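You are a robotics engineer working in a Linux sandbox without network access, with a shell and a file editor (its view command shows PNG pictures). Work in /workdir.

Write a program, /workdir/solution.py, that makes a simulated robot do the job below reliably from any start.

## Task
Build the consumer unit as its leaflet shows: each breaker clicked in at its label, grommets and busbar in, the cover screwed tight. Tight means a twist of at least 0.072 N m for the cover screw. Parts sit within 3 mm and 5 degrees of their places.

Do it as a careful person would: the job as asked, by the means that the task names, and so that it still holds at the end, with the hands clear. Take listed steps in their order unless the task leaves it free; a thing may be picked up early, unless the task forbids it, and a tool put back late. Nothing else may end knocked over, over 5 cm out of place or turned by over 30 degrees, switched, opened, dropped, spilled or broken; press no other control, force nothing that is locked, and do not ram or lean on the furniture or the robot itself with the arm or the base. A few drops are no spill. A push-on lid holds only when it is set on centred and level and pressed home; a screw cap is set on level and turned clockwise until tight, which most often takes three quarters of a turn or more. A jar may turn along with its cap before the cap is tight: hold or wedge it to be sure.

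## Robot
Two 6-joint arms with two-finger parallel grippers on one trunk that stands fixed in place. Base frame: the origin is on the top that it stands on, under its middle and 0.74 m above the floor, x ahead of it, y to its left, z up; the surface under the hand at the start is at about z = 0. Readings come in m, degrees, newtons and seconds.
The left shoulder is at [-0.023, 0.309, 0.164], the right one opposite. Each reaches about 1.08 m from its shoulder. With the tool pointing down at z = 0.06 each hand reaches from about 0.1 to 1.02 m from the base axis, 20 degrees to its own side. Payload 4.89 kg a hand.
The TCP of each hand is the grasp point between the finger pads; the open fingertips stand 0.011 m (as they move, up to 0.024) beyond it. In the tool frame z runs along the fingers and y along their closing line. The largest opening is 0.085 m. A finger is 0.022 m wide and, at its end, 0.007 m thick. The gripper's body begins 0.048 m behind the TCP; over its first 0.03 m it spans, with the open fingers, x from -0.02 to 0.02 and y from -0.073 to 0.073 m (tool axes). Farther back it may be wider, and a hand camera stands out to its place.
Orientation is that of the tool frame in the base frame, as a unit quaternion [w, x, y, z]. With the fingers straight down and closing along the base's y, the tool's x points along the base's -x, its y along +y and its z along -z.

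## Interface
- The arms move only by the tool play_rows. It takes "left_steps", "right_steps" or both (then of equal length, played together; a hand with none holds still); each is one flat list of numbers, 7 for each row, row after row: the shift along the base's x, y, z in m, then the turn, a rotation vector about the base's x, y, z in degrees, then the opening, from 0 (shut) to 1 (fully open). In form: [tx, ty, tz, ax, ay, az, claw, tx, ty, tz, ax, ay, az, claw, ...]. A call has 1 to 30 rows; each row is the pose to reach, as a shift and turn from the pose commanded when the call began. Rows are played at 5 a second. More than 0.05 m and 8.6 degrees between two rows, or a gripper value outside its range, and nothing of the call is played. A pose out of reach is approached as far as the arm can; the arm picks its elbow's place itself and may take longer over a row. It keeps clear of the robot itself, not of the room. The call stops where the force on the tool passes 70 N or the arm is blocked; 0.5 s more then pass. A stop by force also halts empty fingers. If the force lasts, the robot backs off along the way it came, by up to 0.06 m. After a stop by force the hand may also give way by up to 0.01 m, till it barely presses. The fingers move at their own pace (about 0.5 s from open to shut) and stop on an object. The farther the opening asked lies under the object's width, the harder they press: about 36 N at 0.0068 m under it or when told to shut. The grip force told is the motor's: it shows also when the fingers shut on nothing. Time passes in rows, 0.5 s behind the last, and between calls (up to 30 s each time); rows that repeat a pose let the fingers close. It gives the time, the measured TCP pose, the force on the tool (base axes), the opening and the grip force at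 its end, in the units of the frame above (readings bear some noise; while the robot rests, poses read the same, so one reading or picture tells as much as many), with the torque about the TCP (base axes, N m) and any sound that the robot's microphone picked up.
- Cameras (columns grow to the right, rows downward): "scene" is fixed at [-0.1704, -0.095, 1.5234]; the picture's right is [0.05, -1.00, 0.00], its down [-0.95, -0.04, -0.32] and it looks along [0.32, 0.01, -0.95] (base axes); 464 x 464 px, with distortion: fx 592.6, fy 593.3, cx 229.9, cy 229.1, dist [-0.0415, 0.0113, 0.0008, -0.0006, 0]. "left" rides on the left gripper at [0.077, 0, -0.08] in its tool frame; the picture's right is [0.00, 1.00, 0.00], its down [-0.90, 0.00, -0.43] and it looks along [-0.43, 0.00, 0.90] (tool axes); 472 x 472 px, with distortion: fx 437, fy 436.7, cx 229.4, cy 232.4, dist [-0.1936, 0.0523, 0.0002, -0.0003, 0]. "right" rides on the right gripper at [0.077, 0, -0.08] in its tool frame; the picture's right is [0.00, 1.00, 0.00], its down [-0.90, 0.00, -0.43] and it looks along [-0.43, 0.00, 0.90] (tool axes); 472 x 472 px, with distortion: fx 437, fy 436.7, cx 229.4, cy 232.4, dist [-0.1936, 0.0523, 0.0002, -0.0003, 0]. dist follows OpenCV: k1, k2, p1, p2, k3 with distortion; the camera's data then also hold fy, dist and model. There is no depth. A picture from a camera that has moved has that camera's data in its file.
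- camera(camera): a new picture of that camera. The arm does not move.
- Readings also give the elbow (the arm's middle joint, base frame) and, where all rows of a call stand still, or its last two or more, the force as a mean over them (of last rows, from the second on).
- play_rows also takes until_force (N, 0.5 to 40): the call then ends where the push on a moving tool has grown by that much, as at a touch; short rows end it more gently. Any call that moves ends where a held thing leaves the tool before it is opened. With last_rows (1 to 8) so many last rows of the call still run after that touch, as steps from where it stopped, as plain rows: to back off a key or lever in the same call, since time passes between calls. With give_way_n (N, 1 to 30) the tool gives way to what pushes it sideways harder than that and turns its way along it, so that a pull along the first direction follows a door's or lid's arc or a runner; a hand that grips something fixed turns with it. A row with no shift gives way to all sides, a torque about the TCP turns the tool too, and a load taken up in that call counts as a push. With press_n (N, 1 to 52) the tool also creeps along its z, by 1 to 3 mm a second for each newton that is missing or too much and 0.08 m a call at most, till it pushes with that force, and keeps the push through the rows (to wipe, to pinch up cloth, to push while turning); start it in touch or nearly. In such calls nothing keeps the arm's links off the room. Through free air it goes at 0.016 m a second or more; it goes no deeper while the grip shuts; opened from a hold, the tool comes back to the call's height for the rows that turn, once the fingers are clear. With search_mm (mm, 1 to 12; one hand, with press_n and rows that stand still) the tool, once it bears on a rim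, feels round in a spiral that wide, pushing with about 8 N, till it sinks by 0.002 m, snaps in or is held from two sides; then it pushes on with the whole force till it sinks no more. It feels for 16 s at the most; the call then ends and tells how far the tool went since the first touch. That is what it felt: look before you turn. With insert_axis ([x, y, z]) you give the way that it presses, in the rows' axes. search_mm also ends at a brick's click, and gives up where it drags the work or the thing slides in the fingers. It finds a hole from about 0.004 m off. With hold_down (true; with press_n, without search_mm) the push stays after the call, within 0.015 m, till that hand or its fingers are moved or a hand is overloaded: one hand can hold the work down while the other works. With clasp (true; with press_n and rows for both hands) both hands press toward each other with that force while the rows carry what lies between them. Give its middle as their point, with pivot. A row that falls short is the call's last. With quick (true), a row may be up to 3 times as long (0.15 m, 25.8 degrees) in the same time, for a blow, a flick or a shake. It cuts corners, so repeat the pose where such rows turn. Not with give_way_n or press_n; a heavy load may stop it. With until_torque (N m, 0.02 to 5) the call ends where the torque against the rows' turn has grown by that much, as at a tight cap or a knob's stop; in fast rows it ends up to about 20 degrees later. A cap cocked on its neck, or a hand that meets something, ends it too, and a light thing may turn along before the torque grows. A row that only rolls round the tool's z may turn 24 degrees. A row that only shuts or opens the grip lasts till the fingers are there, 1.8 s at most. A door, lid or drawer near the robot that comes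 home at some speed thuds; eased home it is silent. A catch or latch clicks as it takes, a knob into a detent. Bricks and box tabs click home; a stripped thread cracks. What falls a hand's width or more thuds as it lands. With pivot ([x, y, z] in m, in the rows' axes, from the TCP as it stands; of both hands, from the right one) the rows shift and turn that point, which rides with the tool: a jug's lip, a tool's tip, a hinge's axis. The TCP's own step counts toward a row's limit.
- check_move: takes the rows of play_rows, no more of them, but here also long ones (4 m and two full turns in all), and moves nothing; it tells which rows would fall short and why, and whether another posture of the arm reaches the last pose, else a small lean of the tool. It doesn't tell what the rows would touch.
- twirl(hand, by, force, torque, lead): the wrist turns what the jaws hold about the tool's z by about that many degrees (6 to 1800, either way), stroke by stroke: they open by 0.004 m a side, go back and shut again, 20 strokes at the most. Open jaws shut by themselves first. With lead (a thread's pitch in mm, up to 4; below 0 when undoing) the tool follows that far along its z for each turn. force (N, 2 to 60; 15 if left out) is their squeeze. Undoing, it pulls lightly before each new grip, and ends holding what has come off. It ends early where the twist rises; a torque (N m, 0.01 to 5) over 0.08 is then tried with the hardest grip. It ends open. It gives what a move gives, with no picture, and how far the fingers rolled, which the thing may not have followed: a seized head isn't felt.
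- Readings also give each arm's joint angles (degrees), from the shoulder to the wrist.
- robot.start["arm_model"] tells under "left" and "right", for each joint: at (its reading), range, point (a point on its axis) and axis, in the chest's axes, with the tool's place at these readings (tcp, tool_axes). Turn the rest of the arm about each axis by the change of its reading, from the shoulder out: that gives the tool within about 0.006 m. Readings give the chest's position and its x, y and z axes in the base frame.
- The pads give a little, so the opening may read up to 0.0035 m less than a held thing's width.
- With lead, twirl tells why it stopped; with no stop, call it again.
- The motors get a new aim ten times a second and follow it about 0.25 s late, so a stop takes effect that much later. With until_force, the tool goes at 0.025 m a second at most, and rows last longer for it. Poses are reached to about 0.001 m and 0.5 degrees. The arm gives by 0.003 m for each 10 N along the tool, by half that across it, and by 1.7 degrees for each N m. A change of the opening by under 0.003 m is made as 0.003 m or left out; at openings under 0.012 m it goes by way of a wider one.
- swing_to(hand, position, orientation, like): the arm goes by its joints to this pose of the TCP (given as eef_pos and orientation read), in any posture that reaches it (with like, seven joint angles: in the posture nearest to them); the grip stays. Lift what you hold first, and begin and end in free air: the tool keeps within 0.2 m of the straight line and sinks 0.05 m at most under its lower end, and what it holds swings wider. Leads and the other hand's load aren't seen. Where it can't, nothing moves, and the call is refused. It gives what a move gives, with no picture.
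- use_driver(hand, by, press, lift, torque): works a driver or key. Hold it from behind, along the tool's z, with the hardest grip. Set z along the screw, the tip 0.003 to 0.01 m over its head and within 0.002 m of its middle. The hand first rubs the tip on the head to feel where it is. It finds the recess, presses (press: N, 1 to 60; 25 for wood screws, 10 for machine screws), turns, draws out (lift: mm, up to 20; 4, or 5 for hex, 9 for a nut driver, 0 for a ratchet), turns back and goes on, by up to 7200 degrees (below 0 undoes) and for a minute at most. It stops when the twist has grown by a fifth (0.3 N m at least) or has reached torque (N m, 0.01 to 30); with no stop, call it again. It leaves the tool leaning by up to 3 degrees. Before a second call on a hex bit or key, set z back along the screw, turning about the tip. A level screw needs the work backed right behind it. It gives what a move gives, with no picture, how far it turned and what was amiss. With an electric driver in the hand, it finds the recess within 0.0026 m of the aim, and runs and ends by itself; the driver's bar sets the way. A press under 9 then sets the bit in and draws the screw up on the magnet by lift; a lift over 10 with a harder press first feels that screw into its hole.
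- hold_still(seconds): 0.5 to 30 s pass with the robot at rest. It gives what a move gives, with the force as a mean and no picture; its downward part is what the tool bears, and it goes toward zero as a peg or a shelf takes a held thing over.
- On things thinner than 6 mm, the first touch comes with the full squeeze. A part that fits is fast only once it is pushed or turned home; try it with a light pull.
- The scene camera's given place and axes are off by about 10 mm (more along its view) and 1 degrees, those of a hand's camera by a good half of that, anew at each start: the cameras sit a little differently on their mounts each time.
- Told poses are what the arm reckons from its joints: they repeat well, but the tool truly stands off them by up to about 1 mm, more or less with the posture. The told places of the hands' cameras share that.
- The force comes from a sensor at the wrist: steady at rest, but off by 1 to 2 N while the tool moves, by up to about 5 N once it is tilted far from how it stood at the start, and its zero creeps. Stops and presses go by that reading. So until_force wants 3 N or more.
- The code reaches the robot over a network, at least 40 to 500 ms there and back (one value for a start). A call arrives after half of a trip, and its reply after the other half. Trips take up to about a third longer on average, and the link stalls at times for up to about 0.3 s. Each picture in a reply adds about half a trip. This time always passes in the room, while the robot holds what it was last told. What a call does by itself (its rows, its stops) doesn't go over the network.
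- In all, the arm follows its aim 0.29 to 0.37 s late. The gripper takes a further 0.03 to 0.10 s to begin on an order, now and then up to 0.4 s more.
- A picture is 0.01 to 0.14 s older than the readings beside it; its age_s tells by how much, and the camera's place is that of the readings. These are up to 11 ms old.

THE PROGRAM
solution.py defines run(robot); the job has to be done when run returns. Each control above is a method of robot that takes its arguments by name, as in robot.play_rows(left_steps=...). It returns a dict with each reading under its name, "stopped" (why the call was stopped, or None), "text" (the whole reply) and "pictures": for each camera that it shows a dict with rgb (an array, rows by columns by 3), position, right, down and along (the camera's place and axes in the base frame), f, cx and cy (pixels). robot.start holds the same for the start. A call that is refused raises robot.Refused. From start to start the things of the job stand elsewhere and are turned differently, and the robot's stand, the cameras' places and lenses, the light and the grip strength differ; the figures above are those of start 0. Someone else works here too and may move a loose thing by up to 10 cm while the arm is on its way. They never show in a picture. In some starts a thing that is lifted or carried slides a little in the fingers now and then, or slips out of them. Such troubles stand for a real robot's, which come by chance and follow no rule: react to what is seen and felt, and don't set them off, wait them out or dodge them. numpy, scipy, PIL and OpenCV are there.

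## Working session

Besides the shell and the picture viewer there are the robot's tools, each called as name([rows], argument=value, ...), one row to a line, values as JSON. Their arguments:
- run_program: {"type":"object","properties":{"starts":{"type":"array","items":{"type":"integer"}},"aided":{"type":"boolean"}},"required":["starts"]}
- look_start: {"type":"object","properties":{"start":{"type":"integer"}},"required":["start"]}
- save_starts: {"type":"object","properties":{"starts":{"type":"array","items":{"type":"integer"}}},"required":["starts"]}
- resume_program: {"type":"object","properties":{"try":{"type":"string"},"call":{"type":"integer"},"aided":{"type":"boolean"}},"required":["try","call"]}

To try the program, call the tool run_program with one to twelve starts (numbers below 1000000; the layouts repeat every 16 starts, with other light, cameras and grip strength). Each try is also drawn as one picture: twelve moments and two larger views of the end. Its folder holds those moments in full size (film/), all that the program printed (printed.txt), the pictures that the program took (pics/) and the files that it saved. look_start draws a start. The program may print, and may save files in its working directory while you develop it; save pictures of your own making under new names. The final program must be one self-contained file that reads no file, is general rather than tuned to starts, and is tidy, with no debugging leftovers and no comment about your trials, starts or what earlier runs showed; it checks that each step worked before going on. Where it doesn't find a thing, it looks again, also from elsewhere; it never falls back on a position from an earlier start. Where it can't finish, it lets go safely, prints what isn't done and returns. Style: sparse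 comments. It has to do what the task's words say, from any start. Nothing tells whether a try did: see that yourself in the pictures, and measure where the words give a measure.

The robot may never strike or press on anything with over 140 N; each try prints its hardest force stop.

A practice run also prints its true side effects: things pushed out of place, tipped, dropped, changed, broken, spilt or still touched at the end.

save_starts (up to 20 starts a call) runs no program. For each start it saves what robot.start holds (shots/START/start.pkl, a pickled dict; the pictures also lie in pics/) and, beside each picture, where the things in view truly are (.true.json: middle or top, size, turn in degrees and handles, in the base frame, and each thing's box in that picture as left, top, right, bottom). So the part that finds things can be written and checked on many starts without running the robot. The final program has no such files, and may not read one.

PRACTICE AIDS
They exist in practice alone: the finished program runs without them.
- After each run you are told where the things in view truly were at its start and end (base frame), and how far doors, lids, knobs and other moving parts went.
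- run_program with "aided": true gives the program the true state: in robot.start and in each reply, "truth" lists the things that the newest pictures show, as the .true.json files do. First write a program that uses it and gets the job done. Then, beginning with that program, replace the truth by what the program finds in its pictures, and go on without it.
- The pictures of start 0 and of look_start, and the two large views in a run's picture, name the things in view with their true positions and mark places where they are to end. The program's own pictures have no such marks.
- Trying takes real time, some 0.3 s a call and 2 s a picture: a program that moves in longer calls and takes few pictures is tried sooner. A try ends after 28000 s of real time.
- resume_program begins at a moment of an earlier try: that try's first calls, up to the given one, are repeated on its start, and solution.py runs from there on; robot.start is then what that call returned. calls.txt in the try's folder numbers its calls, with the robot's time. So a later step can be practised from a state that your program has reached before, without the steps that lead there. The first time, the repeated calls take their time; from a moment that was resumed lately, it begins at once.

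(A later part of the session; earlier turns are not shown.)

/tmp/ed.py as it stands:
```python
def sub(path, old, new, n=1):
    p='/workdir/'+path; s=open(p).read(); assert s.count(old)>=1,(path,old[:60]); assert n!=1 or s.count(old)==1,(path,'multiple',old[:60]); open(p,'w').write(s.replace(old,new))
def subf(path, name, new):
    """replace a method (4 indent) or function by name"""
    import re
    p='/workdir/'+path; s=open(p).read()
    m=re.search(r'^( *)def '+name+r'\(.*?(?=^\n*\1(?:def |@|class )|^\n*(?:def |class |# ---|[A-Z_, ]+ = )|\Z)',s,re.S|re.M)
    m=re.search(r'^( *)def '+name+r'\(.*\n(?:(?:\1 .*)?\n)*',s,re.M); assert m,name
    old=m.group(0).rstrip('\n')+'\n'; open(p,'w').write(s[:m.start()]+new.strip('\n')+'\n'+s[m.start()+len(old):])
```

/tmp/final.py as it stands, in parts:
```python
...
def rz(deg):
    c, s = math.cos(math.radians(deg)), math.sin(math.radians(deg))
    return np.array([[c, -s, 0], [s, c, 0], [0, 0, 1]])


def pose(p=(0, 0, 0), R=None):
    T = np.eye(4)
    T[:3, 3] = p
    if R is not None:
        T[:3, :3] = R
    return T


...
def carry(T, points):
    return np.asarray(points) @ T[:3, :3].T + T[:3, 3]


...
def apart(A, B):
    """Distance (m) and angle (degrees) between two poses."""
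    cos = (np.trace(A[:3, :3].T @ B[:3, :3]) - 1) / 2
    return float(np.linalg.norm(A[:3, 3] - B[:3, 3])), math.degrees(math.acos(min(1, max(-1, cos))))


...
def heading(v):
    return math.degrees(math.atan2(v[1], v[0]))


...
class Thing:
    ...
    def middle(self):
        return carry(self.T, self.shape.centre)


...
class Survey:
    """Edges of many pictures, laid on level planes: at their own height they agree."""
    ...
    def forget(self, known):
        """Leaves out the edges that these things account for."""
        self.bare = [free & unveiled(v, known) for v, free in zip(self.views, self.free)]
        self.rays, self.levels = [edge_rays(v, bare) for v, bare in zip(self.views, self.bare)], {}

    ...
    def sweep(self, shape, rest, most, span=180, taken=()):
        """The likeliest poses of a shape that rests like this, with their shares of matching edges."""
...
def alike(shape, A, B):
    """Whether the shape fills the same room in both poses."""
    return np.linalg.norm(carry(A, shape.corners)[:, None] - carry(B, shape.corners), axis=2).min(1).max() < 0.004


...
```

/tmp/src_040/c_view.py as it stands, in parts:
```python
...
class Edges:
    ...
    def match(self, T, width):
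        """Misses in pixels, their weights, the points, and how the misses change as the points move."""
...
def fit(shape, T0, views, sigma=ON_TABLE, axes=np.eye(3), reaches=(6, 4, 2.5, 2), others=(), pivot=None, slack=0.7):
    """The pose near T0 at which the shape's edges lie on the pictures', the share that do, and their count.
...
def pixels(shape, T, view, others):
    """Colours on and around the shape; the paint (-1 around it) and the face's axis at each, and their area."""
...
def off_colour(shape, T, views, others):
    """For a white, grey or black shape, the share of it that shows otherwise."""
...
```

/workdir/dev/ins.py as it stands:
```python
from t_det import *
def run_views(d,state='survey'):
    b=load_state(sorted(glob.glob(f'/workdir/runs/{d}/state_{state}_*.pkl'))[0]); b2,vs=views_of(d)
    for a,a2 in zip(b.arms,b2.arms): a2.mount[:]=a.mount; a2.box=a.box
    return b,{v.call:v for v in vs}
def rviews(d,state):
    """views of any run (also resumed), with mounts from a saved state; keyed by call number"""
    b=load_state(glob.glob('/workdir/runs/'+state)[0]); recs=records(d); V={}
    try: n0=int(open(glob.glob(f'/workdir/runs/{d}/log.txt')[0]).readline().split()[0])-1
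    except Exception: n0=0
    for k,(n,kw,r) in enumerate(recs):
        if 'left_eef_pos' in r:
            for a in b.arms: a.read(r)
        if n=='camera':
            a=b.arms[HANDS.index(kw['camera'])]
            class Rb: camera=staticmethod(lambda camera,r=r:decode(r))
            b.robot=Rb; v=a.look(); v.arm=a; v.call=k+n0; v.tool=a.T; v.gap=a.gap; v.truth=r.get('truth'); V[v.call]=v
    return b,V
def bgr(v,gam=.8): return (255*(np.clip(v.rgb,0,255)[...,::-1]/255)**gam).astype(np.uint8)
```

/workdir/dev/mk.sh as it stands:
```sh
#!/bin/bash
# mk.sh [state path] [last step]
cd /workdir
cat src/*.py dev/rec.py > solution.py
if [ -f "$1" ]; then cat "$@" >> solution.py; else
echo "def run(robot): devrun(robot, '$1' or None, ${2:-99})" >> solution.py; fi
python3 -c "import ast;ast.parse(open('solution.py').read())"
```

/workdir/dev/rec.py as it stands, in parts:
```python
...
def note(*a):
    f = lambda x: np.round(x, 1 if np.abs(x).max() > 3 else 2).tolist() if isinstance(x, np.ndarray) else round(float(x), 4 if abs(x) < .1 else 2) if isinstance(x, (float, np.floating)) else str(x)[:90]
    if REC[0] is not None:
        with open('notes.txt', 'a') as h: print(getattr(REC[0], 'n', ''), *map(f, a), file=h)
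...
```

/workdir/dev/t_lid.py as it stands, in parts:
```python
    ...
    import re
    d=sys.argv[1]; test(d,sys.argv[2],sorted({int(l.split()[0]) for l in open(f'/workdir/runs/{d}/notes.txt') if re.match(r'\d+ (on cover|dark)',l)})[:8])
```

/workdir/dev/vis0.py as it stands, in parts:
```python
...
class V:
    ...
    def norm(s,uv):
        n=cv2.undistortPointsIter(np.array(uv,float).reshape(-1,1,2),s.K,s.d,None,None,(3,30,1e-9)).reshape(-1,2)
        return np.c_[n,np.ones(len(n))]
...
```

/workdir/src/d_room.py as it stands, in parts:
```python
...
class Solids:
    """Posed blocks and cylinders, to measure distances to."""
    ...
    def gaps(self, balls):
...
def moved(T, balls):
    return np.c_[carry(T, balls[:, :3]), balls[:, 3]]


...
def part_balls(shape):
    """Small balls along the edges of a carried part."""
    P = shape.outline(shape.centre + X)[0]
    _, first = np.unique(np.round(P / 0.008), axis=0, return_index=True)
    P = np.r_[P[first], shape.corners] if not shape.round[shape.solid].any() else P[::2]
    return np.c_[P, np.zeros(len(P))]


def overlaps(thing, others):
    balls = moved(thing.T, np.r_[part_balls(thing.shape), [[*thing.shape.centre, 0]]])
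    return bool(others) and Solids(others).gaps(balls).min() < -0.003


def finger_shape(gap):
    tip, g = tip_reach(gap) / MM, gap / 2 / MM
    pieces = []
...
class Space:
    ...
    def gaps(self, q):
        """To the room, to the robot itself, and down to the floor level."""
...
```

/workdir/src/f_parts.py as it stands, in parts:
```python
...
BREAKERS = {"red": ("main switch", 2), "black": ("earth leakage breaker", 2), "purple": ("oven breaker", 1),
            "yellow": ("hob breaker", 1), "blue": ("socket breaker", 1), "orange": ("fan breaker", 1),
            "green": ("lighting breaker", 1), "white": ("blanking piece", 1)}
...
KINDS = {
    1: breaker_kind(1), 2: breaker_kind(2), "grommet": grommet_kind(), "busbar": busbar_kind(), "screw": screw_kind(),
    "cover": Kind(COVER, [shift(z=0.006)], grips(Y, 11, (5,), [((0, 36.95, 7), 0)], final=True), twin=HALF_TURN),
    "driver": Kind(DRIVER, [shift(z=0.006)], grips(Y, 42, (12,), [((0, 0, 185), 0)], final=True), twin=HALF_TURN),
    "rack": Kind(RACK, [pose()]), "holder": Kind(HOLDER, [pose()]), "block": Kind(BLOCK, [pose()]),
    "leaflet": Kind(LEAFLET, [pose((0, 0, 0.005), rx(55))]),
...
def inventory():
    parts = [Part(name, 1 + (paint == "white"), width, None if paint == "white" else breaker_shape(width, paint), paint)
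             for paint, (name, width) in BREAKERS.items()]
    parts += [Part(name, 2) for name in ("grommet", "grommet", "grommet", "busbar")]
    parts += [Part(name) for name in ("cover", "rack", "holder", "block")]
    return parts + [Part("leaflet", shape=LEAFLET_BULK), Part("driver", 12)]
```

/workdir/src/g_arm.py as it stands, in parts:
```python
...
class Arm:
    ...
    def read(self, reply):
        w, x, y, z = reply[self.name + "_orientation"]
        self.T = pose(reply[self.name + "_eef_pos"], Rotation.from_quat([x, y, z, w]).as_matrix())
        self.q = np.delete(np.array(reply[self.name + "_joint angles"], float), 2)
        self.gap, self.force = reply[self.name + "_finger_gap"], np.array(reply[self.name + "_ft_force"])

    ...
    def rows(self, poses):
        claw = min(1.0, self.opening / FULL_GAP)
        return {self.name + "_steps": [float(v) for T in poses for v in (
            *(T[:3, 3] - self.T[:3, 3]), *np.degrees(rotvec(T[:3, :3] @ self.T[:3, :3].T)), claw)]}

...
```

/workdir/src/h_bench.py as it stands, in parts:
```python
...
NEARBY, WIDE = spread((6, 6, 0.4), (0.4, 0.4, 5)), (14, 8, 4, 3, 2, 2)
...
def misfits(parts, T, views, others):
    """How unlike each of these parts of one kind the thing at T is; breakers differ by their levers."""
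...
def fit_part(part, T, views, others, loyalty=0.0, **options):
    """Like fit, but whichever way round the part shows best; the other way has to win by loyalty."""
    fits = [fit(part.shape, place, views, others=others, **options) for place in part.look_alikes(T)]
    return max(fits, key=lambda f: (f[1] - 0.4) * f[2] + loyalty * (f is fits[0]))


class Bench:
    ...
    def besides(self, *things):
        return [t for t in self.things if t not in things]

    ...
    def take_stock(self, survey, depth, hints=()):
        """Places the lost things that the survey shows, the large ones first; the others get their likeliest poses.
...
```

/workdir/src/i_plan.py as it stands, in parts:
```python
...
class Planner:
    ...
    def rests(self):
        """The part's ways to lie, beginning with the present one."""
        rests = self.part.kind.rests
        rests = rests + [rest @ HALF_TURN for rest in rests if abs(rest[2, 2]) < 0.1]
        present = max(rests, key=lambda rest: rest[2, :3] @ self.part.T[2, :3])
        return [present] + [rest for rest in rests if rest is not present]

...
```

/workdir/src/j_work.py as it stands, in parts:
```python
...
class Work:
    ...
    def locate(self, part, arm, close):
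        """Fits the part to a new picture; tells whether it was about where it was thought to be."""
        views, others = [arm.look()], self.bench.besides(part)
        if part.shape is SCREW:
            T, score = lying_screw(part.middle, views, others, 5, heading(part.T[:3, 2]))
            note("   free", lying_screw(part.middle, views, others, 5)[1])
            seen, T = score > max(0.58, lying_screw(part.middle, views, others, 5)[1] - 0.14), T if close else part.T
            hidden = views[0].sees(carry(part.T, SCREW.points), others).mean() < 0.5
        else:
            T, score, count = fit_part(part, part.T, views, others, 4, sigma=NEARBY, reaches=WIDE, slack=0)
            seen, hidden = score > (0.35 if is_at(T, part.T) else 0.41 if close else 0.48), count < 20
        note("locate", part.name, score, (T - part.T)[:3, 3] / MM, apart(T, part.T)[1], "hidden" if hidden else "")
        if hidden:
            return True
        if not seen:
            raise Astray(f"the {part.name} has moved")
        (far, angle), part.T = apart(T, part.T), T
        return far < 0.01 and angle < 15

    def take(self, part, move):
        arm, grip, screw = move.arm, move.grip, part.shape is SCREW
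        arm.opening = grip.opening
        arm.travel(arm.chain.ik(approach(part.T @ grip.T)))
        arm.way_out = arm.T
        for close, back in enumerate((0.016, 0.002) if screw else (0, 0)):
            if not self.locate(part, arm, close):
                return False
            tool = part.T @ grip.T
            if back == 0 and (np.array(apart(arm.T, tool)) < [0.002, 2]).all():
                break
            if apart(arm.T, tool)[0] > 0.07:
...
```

View /workdir/v/a.png

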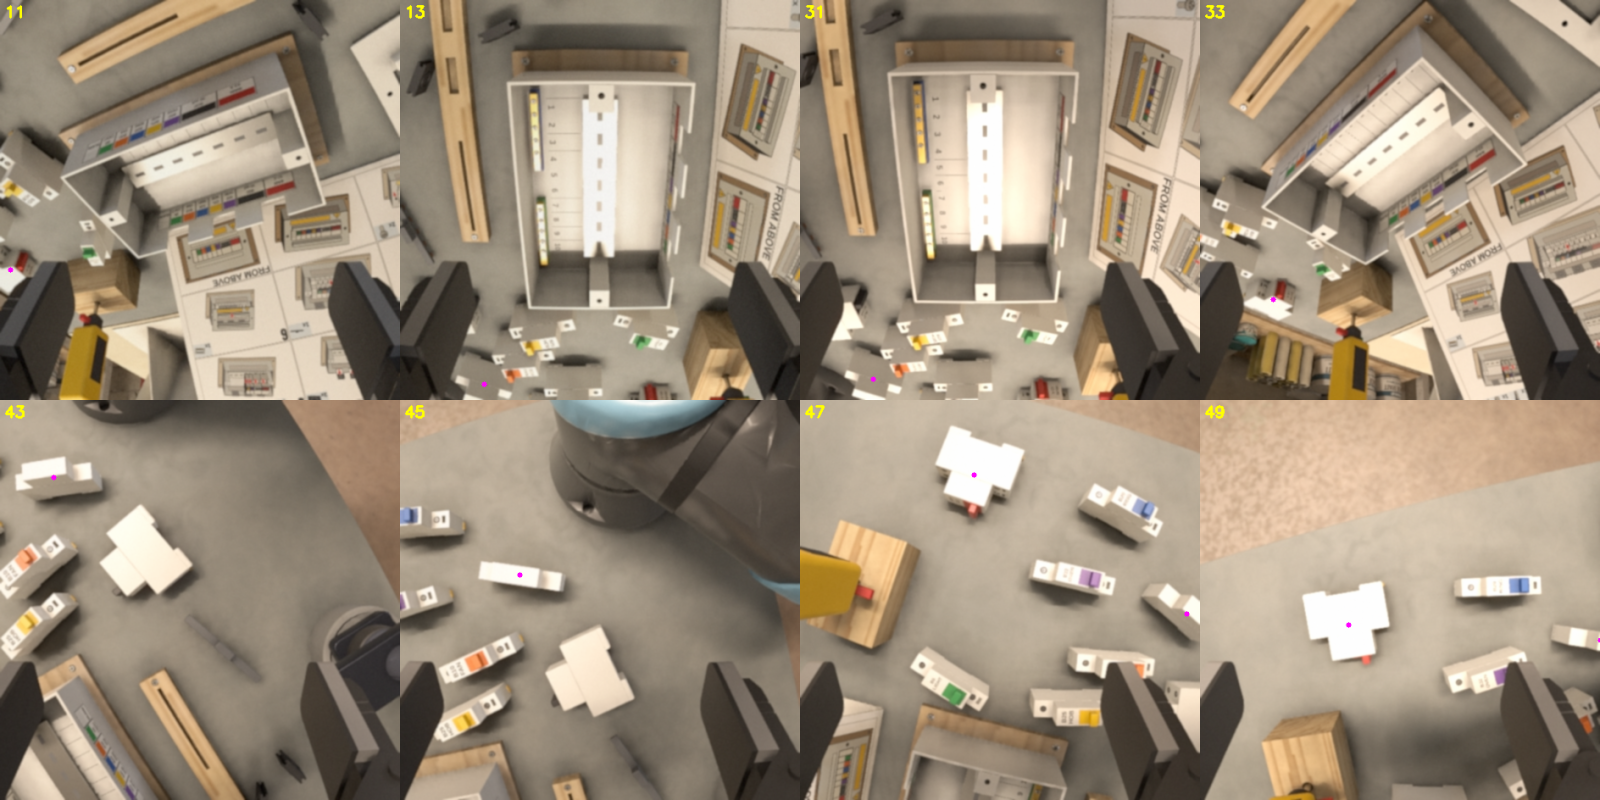

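```bash
cd /workdir/dev; export OMP_NUM_THREADS=1 OPENBLAS_NUM_THREADS=1; cat > q.py <<'EOF'
from ins import *
np.set_printoptions(suppress=True,precision=3,linewidth=170)
b,V=rviews('048_start117','048_start117/state_00*')
vs=[v for c,v in V.items() if 3<c<=49]
known=[t for t in b.things if t.name in('box','cover','rack','holder','leaflet','block','driver')]
S=Survey(vs,*b.area); S.forget([t for t in known if t.name in('leaflet','driver')]); known+=b.stands
k=KINDS[2]
for rest in k.rests[:2]:
    for s,T in S.sweep(k.plain,rest,8,taken=known):
        T2,score,seen=fit(k.plain,T,vs,reaches=(5,3,2,2),others=known)
        print(round(s,2),carry(T,k.plain.centre),round(heading(T[:3,1])),'->',carry(T2,k.plain.centre),round(score,2),round(seen),round(off_colour(k.plain,T2,vs,known),2))
EOF
python3 q.py; sed -n '/^class Edges/,/^def tones/p' ../src/c_view.py
```

```text
0.31 [ 0.194 -0.313  0.035] 157 -> [ 0.193 -0.313  0.035] 0.42 924 0.03
0.3 [ 0.288 -0.207  0.035] 13 -> [ 0.287 -0.207  0.035] 0.58 1803 0.07
0.3 [ 0.186 -0.329  0.035] -23 -> [ 0.186 -0.33   0.035] 0.59 820 0.03
0.29 [ 0.32  -0.335  0.035] 3 -> [ 0.32  -0.335  0.035] 0.57 969 0.03
0.29 [ 0.288 -0.397  0.035] 167 -> [ 0.288 -0.398  0.036] 0.43 686 0.09
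0.29 [ 0.284 -0.189  0.035] 13 -> [ 0.283 -0.189  0.036] 0.43 2090 0.05
0.28 [ 0.32  -0.317  0.035] -177 -> [ 0.32  -0.317  0.036] 0.42 1036 0.03
0.27 [ 0.41  -0.201  0.035] 162 -> [ 0.411 -0.202  0.035] 0.49 1465 0.06
0.59 [ 0.154 -0.205  0.018] 99 -> [ 0.154 -0.205  0.018] 0.76 698 0.0
0.49 [ 0.444 -0.409  0.018] 176 -> [ 0.445 -0.41   0.018] 0.64 650 0.48
0.34 [ 0.13  -0.209  0.018] -77 -> [ 0.13  -0.209  0.018] 0.5 607 0.0
0.3 [ 0.146 -0.197  0.018] -163 -> [ 0.145 -0.199  0.017] 0.37 699 0.0
0.3 [ 0.442 -0.435  0.018] -4 -> [ 0.443 -0.435  0.018] 0.42 521 0.37
0.29 [ 0.162 -0.191  0.018] 17 -> [ 0.162 -0.192  0.018] 0.26 917 0.0
0.26 [ 0.156 -0.215  0.018] 99 -> [ 0.156 -0.217  0.018] 0.34 721 0.0
0.26 [ 0.164 -0.203  0.018] 99 -> [ 0.162 -0.203  0.018] 0.45 766 0.0
class Edges:
    """The edges of a shape that a view should show, and the steps in the picture near them."""

    def __init__(self, shape, T, view, others=()):
        self.view = view
        eye = carry(inv(T), view.T[:3, 3])
        P, along = shape.outline(eye)
        keep = view.sees(carry(T, P), others)
        P, along = P[keep], along[keep]
        across = np.cross(unit(P - eye), along)
        far = np.linalg.norm(P - eye, axis=1)
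        keep = (shape.cast(eye, P - eye)[0] > 1 - 0.4 * MM / far) & (np.linalg.norm(across, axis=1) > 0.25)
        P, along = P[keep], along[keep]
        pixel = unit(across[keep]) * far[keep, None] / view.f[0]
        pieces, faces = [], []
        for offset in (-2.2, -0.6, 0.6, 2.2):
            _, piece, axis = shape.cast(eye, P + offset * pixel - eye)
            pieces.append(piece)
            faces.append(np.where(piece < 0, -1, 3 * shape.paint[piece] + axis))
        lone = (faces[0] == faces[1]) & (faces[2] == faces[3])
        change = (shape.colour[pieces[2]] - shape.colour[pieces[1]]) * ((pieces[1] >= 0) & (pieces[2] >= 0))[:, None]
        plain = faces[1] == faces[2]
        self.P, self.along, self.pixel = P[lone], along[lone], pixel[lone]
        self.change = (unit(change) * (np.linalg.norm(change, axis=1) > 150)[:, None])[lone]
        self.weight = np.where(plain, 0.4, 1.0)[lone]

    def __len__(self):
        return len(self.P)

    def search(self, T, reach):
        view, P = self.view, carry(T, self.P)
        self.uv = view.project(P)
        along = unit(view.project(carry(T, self.P + 0.2 * MM * self.along)) - self.uv)
        normal = np.c_[-along[:, 1], along[:, 0]]
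        side = view.project(carry(T, self.P + self.pixel)) - self.uv
        self.normal = normal * np.where((normal * side).sum(1) < 0, -1, 1)[:, None]
        s = np.arange(-reach - 1.25, reach + 1.3, 0.5)
        grid = self.uv[:, None] + s[:, None] * self.normal[:, None]
        profile = sum(view.sample(grid + k * along[:, None]) for k in (-1.2, 0, 1.2)) / 3
        slope = (profile[:, 3:] - profile[:, :-3]) / 1.5
        signed = np.maximum((slope * self.change[:, None]).sum(-1), 0)
        g = np.where(self.change.any(1)[:, None], signed, np.linalg.norm(slope, axis=-1))
        a, b, c = g[:, :-2], g[:, 1:-1], g[:, 2:]
        peak = (b >= a) & (b > c)
        self.at = s[2:-3] + 0.25 + 0.25 * (a - c) / np.where(peak, a - 2 * b + c, -np.inf)
        b = b * peak
        self.strength = b ** 2 / (b ** 2 + (2.5 * view.grain) ** 2 + 0.1 * b.max(1, keepdims=True) ** 2)
        return self

    def pin(self, T):
        """Keeps only the steps that lie on the edges in this pose."""
        self.search(T, 2)
        miss, good, _, _ = self.match(T, 1.6)
        self.at, self.strength = miss[:, None], (good / self.weight)[:, None]
        return self

    def match(self, T, width):
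        """Misses in pixels, their weights, the points, and how the misses change as the points move."""
        P = carry(T, self.P)
        uv = self.view.project(P)
        miss = self.at - ((uv - self.uv) * self.normal).sum(1)[:, None]
        good = self.strength / (1 + (miss / width) ** 2) ** 2
        n, best = np.arange(len(P)), good.argmax(1)
        slope = np.stack([((self.view.project(P + 1e-5 * e) - uv) * self.normal).sum(1) for e in (X, Y, Z)], 1)
        return miss[n, best], good[n, best] * self.weight, P, slope / 1e-5


def nudge(T, x, pivot, axes):
    R = from_rotvec(axes @ x[3:])
    return pose(pivot + R @ (T[:3, 3] - pivot) + axes @ x[:3], R @ T[:3, :3])


def twist_rows(P, slope, pivot, axes):
    return np.c_[slope @ axes, np.cross(P - pivot, slope) @ axes]


def spread(mm, deg):
    return np.r_[np.multiply(mm, MM), np.radians(deg)]


ON_TABLE, TILTED = spread((20, 20, 1.0), (0.4, 0.4, 20)), spread((8, 8, 5), (8, 8, 8))


def fit(shape, T0, views, sigma=ON_TABLE, axes=np.eye(3), reaches=(6, 4, 2.5, 2), others=(), pivot=None, slack=0.7):
    """The pose near T0 at which the shape's edges lie on the pictures', the share that do, and their count.

    Each picture may have been taken some slack (mm) off its told place."""
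    pivot = carry(T0, shape.centre) if pivot is None else pivot
    views = [v for v in views if v.frames(carry(T0, shape.corners))]
    sigma = np.r_[sigma, np.full(3 * len(views), slack * MM + 1e-6)]
    x, T, seen = np.zeros(len(sigma)), T0, []

    def shown(i):
        return pose(x[6 + 3 * i:9 + 3 * i]) @ T

    for k, reach in enumerate(reaches):
        if k % 2 == 0:
            seen = [(i, e) for i, e in enumerate(Edges(shape, T, v, others) for v in views) if len(e)]
        for i, e in seen:
            e.search(shown(i), reach)
        for width in (0.8, 0.55, 0.4):
            H, b = np.diag(sigma ** -2.0), -x / sigma ** 2
            for i, e in seen:
                miss, w, P, slope = e.match(shown(i), width * reach)
                J, own = np.c_[twist_rows(P, slope, pivot + axes @ x[:3], axes), slope], np.r_[:6, 6 + 3 * i:9 + 3 * i]
                H[np.ix_(own, own)] += J.T @ (J * w[:, None])
                b[own] += J.T @ (miss * w)
            x = x + np.linalg.solve(H, b)
            T = nudge(T0, x[:6], pivot, axes)
    count = sum(e.weight.sum() for _, e in seen)
    return T, sum(e.match(shown(i), 1.6)[1].sum() for i, e in seen) / max(count, 1), count


def pixels(shape, T, view, others):
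    """Colours on and around the shape; the paint (-1 around it) and the face's axis at each, and their area."""
    uv = view.project(carry(T, shape.corners))
    low, high = np.maximum(uv.min(0) - 8, 2), np.minimum(uv.max(0) + 8, view.size - 3)
    if (high - low < 10).any():
        return np.zeros((0, 3)), np.zeros(0), np.zeros(0), 0
    step = max(1, math.sqrt((high - low).prod() / 3000))
    uv = np.stack(np.meshgrid(*(np.arange(a, b, step) for a, b in zip(low, high))), -1).reshape(-1, 2)
    eye, rays = view.T[:3, 3], view.rays(uv)
    depth, piece, axis = shape.cast(carry(inv(T), eye), rays @ T[:3, :3])
    depth = np.where(piece < 0, np.linalg.norm(carry(T, shape.centre) - eye), depth)
    clear = view.sees(eye + rays * depth[:, None], others)
    return view.sample(uv)[clear, 0], np.where(piece < 0, -1, shape.paint[piece])[clear], axis[clear], step ** 2


def tones(shape, T, views, others):
```

```bash
cd /workdir/dev; export OMP_NUM_THREADS=1 OPENBLAS_NUM_THREADS=1; grep -n "usual" ../src/c_view.py; cat > q.py <<'EOF'
from ins import *
np.set_printoptions(suppress=True,precision=3,linewidth=170)
b,V=rviews('048_start117','048_start117/state_00*')
vs=[v for c,v in V.items() if 3<c<=49]
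known=[t for t in b.things if t.name in('box','cover','rack','holder','leaflet','block','driver')]
k=KINDS[2]; rest=k.rests[1]
T=pose((0.445,-0.41,0),rz(176-90))@pose(-carry(rest,k.plain.centre)*[1,1,0])@rest
T=max((fit(k.plain,pose((0.445,-0.41,0),rz(a))@pose(-carry(rest,k.plain.centre)*[1,1,0])@rest,vs,reaches=(5,3,2,2),others=known) for a in (176,86,-4,-94)),key=lambda f:f[1])[0]
for v in vs:
    c,p,_,area=pixels(k.plain,T,v,known)
    if (p==0).sum()>10:
        c=c[p==0]; ratio=np.log((c+8)/(v.usual+8)); t=np.linalg.norm(ratio[:,[0,2]]-ratio[:,[1]],axis=1)
        print(v.call,len(c),round(area,1),v.usual,np.median(c,0),np.percentile(t,[10,50,90]))
EOF
python3 q.py; ls; 
```

```text
19:        self.usual = np.median(self.rgb[::6, ::6], (0, 1))
214:        ratio = np.log((colours[paint == shape.paint[0]] + 8) / (view.usual + 8))
11 713 1.2 [128.747 115.631  97.68 ] [101.804  87.95   73.156] [0.01  0.123 0.958]
13 438 1 [130.033 117.57   97.966] [102.454  75.977  62.838] [0.019 0.066 0.992]
31 795 1 [147.79  128.554 103.563] [117.531  89.898  73.612] [0.022 0.05  0.933]
33 1222 1.7 [137.533 119.094  99.378] [159.619 142.211 121.782] [0.019 0.118 0.301]
41 411 1.0 [151.144 133.226 108.657] [117.319  79.562  65.325] [0.025 0.19  0.931]
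47 1394 4.9 [165.721 147.255 122.725] [254.626 254.551 253.595] [0.087 0.203 0.206]
49 1492 4.3 [190.189 166.824 138.373] [254.719 254.705 254.655] [0.198 0.217 0.218]
cal0.pkl
cal0.py
cal_0.pkl
cal_1.pkl
cal_10.pkl
cal_11.pkl
cal_12.pkl
cal_13.pkl
cal_14.pkl
cal_15.pkl
cal_2.pkl
cal_3.pkl
cal_4.pkl
cal_5.pkl
cal_6.pkl
cal_7.pkl
cal_8.pkl
cal_9.pkl
chaos.py
drops.py
e1.py
e10.py
e11.py
e2.py
e3.py
e4.py
e5.py
e6.py
e7.py
e8.py
e9.py
fake.py
final.py
fitself.py
ims0.pkl
ims1.pkl
ins.py
inv_0.pkl
inv_1.pkl
inv_10.pkl
inv_11.pkl
inv_12.pkl
inv_13.pkl
inv_14.pkl
inv_15.pkl
inv_2.pkl
inv_3.pkl
inv_4.pkl
inv_5.pkl
inv_6.pkl
inv_7.pkl
inv_8.pkl
inv_9.pkl
lib.py
m2.py
m3.py
measure.py
mk.sh
models_p.py
mont.py
n.sh
o1
o2
pv.py
q.py
rec.py
replay.py
sdata.pkl
show.py
state_inv0_0.pkl
state_inv10_0.pkl
state_inv11_0.pkl
state_inv12_0.pkl
state_inv13_0.pkl
state_inv14_0.pkl
state_inv15_0.pkl
state_inv1_0.pkl
state_inv2_0.pkl
state_inv3_0.pkl
state_inv4_0.pkl
state_inv5_0.pkl
state_inv6_0.pkl
state_inv7_0.pkl
state_inv8_0.pkl
state_inv9_0.pkl
state_inv_0.pkl
state_inv_1.pkl
state_inv_10.pkl
state_inv_11.pkl
state_inv_12.pkl
state_inv_13.pkl
state_inv_14.pkl
state_inv_15.pkl
state_inv_2.pkl
state_inv_3.pkl
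state_inv_4.pkl
state_inv_5.pkl
state_inv_6.pkl
state_inv_7.pkl
state_inv_8.pkl
state_inv_9.pkl
sum.sh
t_32.py
t_64.py
t_64b.py
t_64c.py
t_b1.py
t_b2.py
t_b3.py
t_b4.py
t_cal.py
t_det.py
t_det2.py
t_det3.py
t_f0.py
t_f1.py
t_f2.py
t_fo.py
t_foot.py
t_g1.py
t_g10.py
t_g2.py
t_g3.py
t_g9.py
t_hard.py
t_hard2.py
t_hit.py
t_hit2.py
t_holes.py
t_inv.py
t_inv2.py
t_lid.py
t_lid2.py
t_map.py
t_mc.py
t_mv.py
t_p32.py
t_p7.py
t_plan.py
t_r1.py
t_r2.py
t_r3.py
t_r4.py
t_s1.py
t_s2.py
t_s3.py
t_s4.py
t_sc.py
t_screw.py
t_screw2.py
t_screw3.py
t_screw4.py
t_sdata.py
t_self.py
t_sev.py
t_sfit.py
t_sh.py
t_sh2.py
t_slip.py
t_stall.py
t_start.py
t_strip.py
t_sv.py
t_sweep.py
t_tilt.py
t_v.py
t_v2.py
t_v3.py
t_v4.py
t_v5.py
t_v6.py
t_v7.py
t_why.py
t_why2.py
t_x.py
tab.py
vis0.py
x0.py
x5.py
```

```bash
cd /workdir; cat > /tmp/p1.py <<'EOF'
exec(open('/tmp/ed.py').read())
sub('src/c_view.py','''        ratio = np.log((colours[paint == shape.paint[0]] + 8) / (view.usual + 8))
        tinted = np.linalg.norm(ratio[:, [0, 2]] - ratio[:, [1]], axis=1) > 0.2
''','''        colours = colours[paint == shape.paint[0]]
        ratio = np.log((colours + 8) / (view.usual + 8))
        tinted = (np.linalg.norm(ratio[:, [0, 2]] - ratio[:, [1]], axis=1) > 0.2) & (colours.min(1) < 215)
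''')
subf('src/d_room.py','overlaps','''
def overlaps(thing, others):
    def depth(a, b):
        return -Solids([b]).gaps(moved(a.T, np.r_[part_balls(a.shape), [[*a.shape.centre, 0]]])).min()

    return any(max(depth(thing, other), depth(other, thing)) > 0.003 for other in others)
''')
EOF
python3 /tmp/p1.py; grep -n "overlaps(" src/*.py; cd dev; export OMP_NUM_THREADS=1 OPENBLAS_NUM_THREADS=1; cat > t_id.py <<'EOF'
from ins import *
import re
np.set_printoptions(suppress=True,precision=2,linewidth=170)
inv_=inventory(); out=[]
for d in sys.argv[1:]:
    d=os.path.basename(d)
    try: b,V=rviews(d,d+'/state_00*')
    except Exception as e: continue
    L=open(f'/workdir/runs/{d}/notes.txt').read().split('\n'); rows=[]
    for i,l in enumerate(L):
        m=re.match(r'(\d+) plan (.*) (left|right) True',l)
        if m and m[2] in [n for n,_ in BREAKERS.values()]:
            n=re.match(r'(\d+) locate',L[i+1])
            if not n: continue
            v=V[int(n[1])]; tr=[t for t in v.truth or [] if t['name'] in [n for n,_ in BREAKERS.values()]]
            tip=carry(v.tool,[0,0,.08])
            if not tr: continue
            t=min(tr,key=lambda t:np.linalg.norm(t['centre']-tip))
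            if np.linalg.norm(t['centre'][:2]-tip[:2])>.015: continue
            part=next(p for p in inv_ if p.name==t['name']); alike=[p for p in inv_ if p.kind is part.kind]
            z=t['centre'][2]-part.shape.centre[2]
            T,s,_=fit_part(part,pose([*t['centre'][:2],z],rz(t['yaw'])),[v],[],sigma=NEARBY,reaches=WIDE,slack=0)
            c=np.array(misfits(alike,T,[v],[])); k=alike.index(part); o=np.delete(c,k)
            rows.append(f"{part.paint[:3]} {c[k]:.2f}/{o.min():.2f}"+('!!' if o.min()<c[k]+.1 else ''))
    print(d[4:],' '.join(rows),flush=True)
EOF
(timeout 550 python3 t_id.py ../runs/048_* ../runs/042_* > /tmp/o1 2>&1 & timeout 550 python3 t_id.py ../runs/045_* ../runs/040_* > /tmp/o2 2>&1; wait); cat /tmp/o1 /tmp/o2
```

```text
src/d_room.py:61:def overlaps(thing, others):
src/e_find.py:142:            if fresh and sum(t.name is thing.name for _, t in best) < count and not overlaps(thing, [t for _, t in best]):
start108 red 0.10/0.49 bla 0.23/1.04 pur 0.16/1.01 yel 0.11/0.32 blu 0.12/1.01 ora 0.13/0.39 gre 0.24/1.00 whi 0.01/1.00
start109 red 0.16/0.48 bla 0.26/1.07 pur 0.13/0.96 yel 0.17/0.34 blu 0.14/0.97 ora 0.29/0.60 gre 0.31/0.93 whi 0.05/0.99 whi 0.01/1.01 whi 0.04/1.01
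start113 red 0.11/0.49 red 0.08/0.69 bla 0.27/1.06 pur 0.12/0.97 yel 0.16/0.32 yel 0.16/0.32 blu 0.22/0.87 ora 0.27/0.58 gre 0.31/0.84 whi 0.04/0.99
start114 red 0.12/0.49 bla 0.10/0.96 pur 0.06/0.96 yel 0.11/0.32 blu 0.24/0.84 ora 0.28/0.59 gre 0.26/1.01 whi 0.04/1.01 whi 0.01/1.01
start115 red 0.11/0.57 bla 0.09/1.06 pur 0.09/1.00 yel 0.15/0.32 blu 0.14/1.01 ora 0.29/0.58 gre 0.28/0.96 gre 0.29/0.97 whi 0.09/0.96
start116 red 0.11/0.48 bla 0.28/1.07 pur 0.19/0.88 yel 0.16/0.34 blu 0.14/1.00 ora 0.15/0.47 gre 0.26/1.01 whi 0.10/0.95
start117 bla 0.26/0.95 bla 0.15/0.97 bla 0.16/0.96 bla 0.12/0.98 bla 0.11/1.01 bla 0.14/0.97 bla 0.16/0.96 bla 0.13/1.00 bla 0.15/0.95 bla 0.15/0.96 bla 0.10/1.00 bla 0.14/0.98 bla 0.13/0.99 bla 0.12/0.98 bla 0.12/0.97 bla 0.13/0.97 bla 0.11/1.00 bla 0.08/1.02
start128 red 0.16/0.48 bla 0.06/1.04 pur 0.13/0.97 yel 0.13/0.26 blu 0.12/1.03 ora 0.24/0.56 gre 0.29/0.95 whi 0.03/1.01
start88 red 0.10/0.48 bla 0.05/1.01 pur 0.12/0.99 yel 0.11/0.24 blu 0.12/1.01 ora 0.22/0.53 gre 0.23/0.82 whi 0.04/0.98
start89 red 0.15/0.70 bla 0.19/1.05 bla 0.17/1.07 pur 0.37/0.66 yel 0.10/0.25 blu 0.20/0.88 ora 0.19/0.50 gre 0.26/0.95 whi 0.01/1.02
start90 red 0.17/0.57 bla 0.31/0.99 pur 0.14/0.96 yel 0.11/0.31 blu 0.23/0.85 ora 0.08/0.39 gre 0.57/0.82 whi 0.01/1.02
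start91 
start92 red 0.10/0.49 bla 0.25/1.04 pur 0.15/1.00 yel 0.16/0.34 blu 0.15/0.99 ora 0.22/0.54 gre 0.21/0.99 whi 0.01/1.01
start93 red 0.05/0.50 red 0.05/0.51 bla 0.20/1.05 pur 0.11/0.98 yel 0.13/0.32 blu 0.20/0.88 ora 0.28/0.59 gre 0.22/0.99 whi 0.04/1.01
start99 red 0.07/0.51 bla 0.27/1.08 pur 0.15/0.99 yel 0.11/0.22 blu 0.14/0.91 ora 0.12/0.40 gre 0.27/0.97 whi 0.03/1.00
start102 red 0.16/0.54 bla 0.29/1.04 pur 0.12/0.99 yel 0.15/0.33 blu 0.25/0.84 ora 0.22/0.53 gre 0.34/0.99 whi 0.03/1.01
start103 red 0.14/0.56 bla 0.18/1.05 pur 0.25/0.78 yel 0.16/0.32 blu 0.15/0.93 ora 0.23/0.54 gre 0.20/1.01 whi 0.07/0.97
start104 red 0.08/0.48 bla 0.16/1.09 pur 0.09/0.97 yel 0.13/0.23!! blu 0.18/0.89 ora 0.23/0.55 gre 0.23/1.01 whi 0.01/1.02
start105 red 0.13/0.66 bla 0.28/1.06 pur 0.28/0.75 yel 0.15/0.33 blu 0.19/0.89 ora 0.17/0.49 gre 0.29/1.00 whi 0.09/0.96
start106 red 0.14/0.51 bla 0.48/0.75 pur 0.10/0.98 yel 0.13/0.32 blu 0.28/0.81 ora 0.27/0.58 gre 0.47/0.94 whi 0.02/1.02
start107 red 0.15/0.57 bla 0.28/1.06 pur 0.09/0.89 yel 0.17/0.34 blu 0.24/0.85 ora 0.16/0.47 gre 0.38/0.94 whi 0.06/0.98
start110 red 0.23/0.55 bla 0.14/0.99 pur 0.18/0.97 yel 0.11/0.28 blu 0.10/1.01 ora 0.25/0.56 gre 0.71/0.75!! whi 0.05/0.97
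start111 red 0.08/0.48 bla 0.21/1.04 pur 0.20/0.87 yel 0.11/0.24 blu 0.18/0.91 ora 0.21/0.53 gre 0.25/1.00 whi 0.01/1.00
start81 red 0.12/0.49 bla 0.22/1.02 pur 0.14/0.99 yel 0.10/0.23 blu 0.17/1.01 ora 0.25/0.56 gre 0.25/1.00 whi 0.01/1.02
start82 red 0.16/0.48 bla 0.28/1.08 pur 0.12/0.97 yel 0.11/0.25 blu 0.10/0.92 ora 0.13/0.39 gre 0.23/0.98 whi 0.02/1.01
start83 red 0.16/0.48 bla 0.26/1.05 pur 0.13/0.96 yel 0.10/0.22 blu 0.14/0.95 ora 0.13/0.39 gre 0.23/1.00 whi 0.04/1.01
start84 red 0.17/0.56 bla 0.25/1.06 pur 0.30/0.75 yel 0.10/0.23 blu 0.13/0.96 ora 0.20/0.51 gre 0.18/1.00 whi 0.12/0.93
start85 red 0.18/0.65 bla 0.24/1.07 pur 0.24/0.79 yel 0.13/0.27 blu 0.07/0.98 ora 0.23/0.52 gre 0.22/0.98 whi 0.17/0.88
start86 red 0.18/0.51 bla 0.29/1.04 pur 0.09/0.99 yel 0.09/0.23 blu 0.14/0.98 ora 0.15/0.41 gre 0.46/0.83 whi 0.04/1.00
start87 red 0.17/0.53 bla 0.22/1.01 pur 0.29/0.79 yel 0.12/0.20!! blu 0.11/1.01 ora 0.23/0.54 gre 0.23/1.01 whi 0.04/1.01
start96 red 0.09/0.52 bla 0.28/1.07 pur 0.14/0.96 yel 0.13/0.25 blu 0.22/0.88 ora 0.16/0.40 gre 0.27/0.99 whi 0.11/0.94
```

```bash
cd /workdir; cat > /tmp/p1.py <<'EOF'
exec(open('/tmp/ed.py').read())
sub('src/j_work.py','''        (far, angle), part.T = apart(T, part.T), T
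        return far < 0.01 and angle < 15
''','''        (far, angle), part.T = apart(T, part.T), T
        return far < 0.01 and angle < 15 and (close or self.identify(part, views))

    def identify(self, part, views):
        """Tells whether an upright breaker is the one it was taken for; else it changes places with that one."""
        alike = [t for t in self.bench.things if isinstance(t, Part) and t.kind is part.kind and not t.done]
        costs = np.array(misfits(alike, part.T, views, self.bench.besides(part)))
        if part.T[2, 2] < 0.95 or costs.min() > costs[alike.index(part)] - 0.1:
            return True
        other = alike[costs.argmin()]
        note("SWAP", part.name, other.name, costs)
        part.T, other.T = other.T, part.T
        return False
''')
EOF
python3 /tmp/p1.py; cd dev;  export OMP_NUM_THREADS=1 OPENBLAS_NUM_THREADS=1; cat t_inv2.py; cat > t_stock.py <<'EOF'
# replays the first survey of recorded runs and compares with the truth
from ins import *
for d in sys.argv[1:]:
    d=os.path.basename(d)
    try: b,V=rviews(d,d+'/state_00*')
    except Exception: continue
    n=int(glob.glob(f'/workdir/runs/{d}/state_00*')[0].split('_')[-1][:-4]); vs=[v for c,v in V.items() if 3<c<=n]
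    tr={(t['name'],tuple(t['centre'])) for v in vs for t in v.truth or [] if 'centre' in t}
    b.things,b.lost=[b.box],inventory(); t0=time.time(); b.take_stock(Survey(vs,*b.area),0); bad=[]
    for t in b.things:
        if isinstance(t,Part) and t.kind.grips and tr:
            e=min([np.linalg.norm(t.middle[:2]-c[:2]) for m,c in tr if t.name in m]+[9])
            if e>.012: bad.append((t.name,t.middle.round(3).tolist()))
    print(d,'lost',[t.name for t in b.lost],'bad',bad,round(time.time()-t0),flush=True)
EOF
(timeout 570 python3 t_stock.py ../runs/048_* ../runs/042_* ../runs/039_* > /tmp/o1 2>&1 & timeout 570 python3 t_stock.py ../runs/045_* ../runs/040_* ../runs/044_* > /tmp/o2 2>&1; wait); cat /tmp/o1 /tmp/o2 | grep -v "lost \[\] bad \[\]"; cat /tmp/o1 /tmp/o2 | wc -l
```

```text
from ins import *
for s in map(int,sys.argv[1:]):
    b,vs=setup(s); t=time.time(); tr=truth(s)
    b.box=Thing('box',BASE,blend(b.arms[0].box,b.arms[1].box,.5)); b.things=[b.box]; b.centre=b.box.T[:3,3]*[1,1,0]
    b.area=np.array([(-0.06,b.centre[1]-0.58),(0.67,b.centre[1]+0.62)])
    S=Survey(vs,*b.area); b.take_stock(S,False,True); b.specks=b.likely_screws(S,4); b.labels=b.read_labels(vs); b.fence()
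    err=[]
    for p in b.things:
        if isinstance(p,Part) and p.kind.grips and p.name!='driver':
            k=min(tr,key=lambda q:np.linalg.norm(q['centre']-p.middle)); d=np.linalg.norm(k['centre']-p.middle)
            if d>.004 or p.name not in k['name']: err.append((p.name,k['name'],round(d*1000)))
    sc=[k for k in tr if k['name']=='cover screw']
    print(s,[p.name for p in b.lost],err,[min([round(np.linalg.norm(k['centre']-p)*1000) for k in sc],default='?') for p in b.specks],len(sc),round(time.time()-t),flush=True)
    b.robot=type('R',(),{'n':0}); os.chdir('/workdir/dev'); save_state(b,f'inv{s}')
30
```

```bash
cd /workdir; dev/mk.sh
```

```text
(no output)
```

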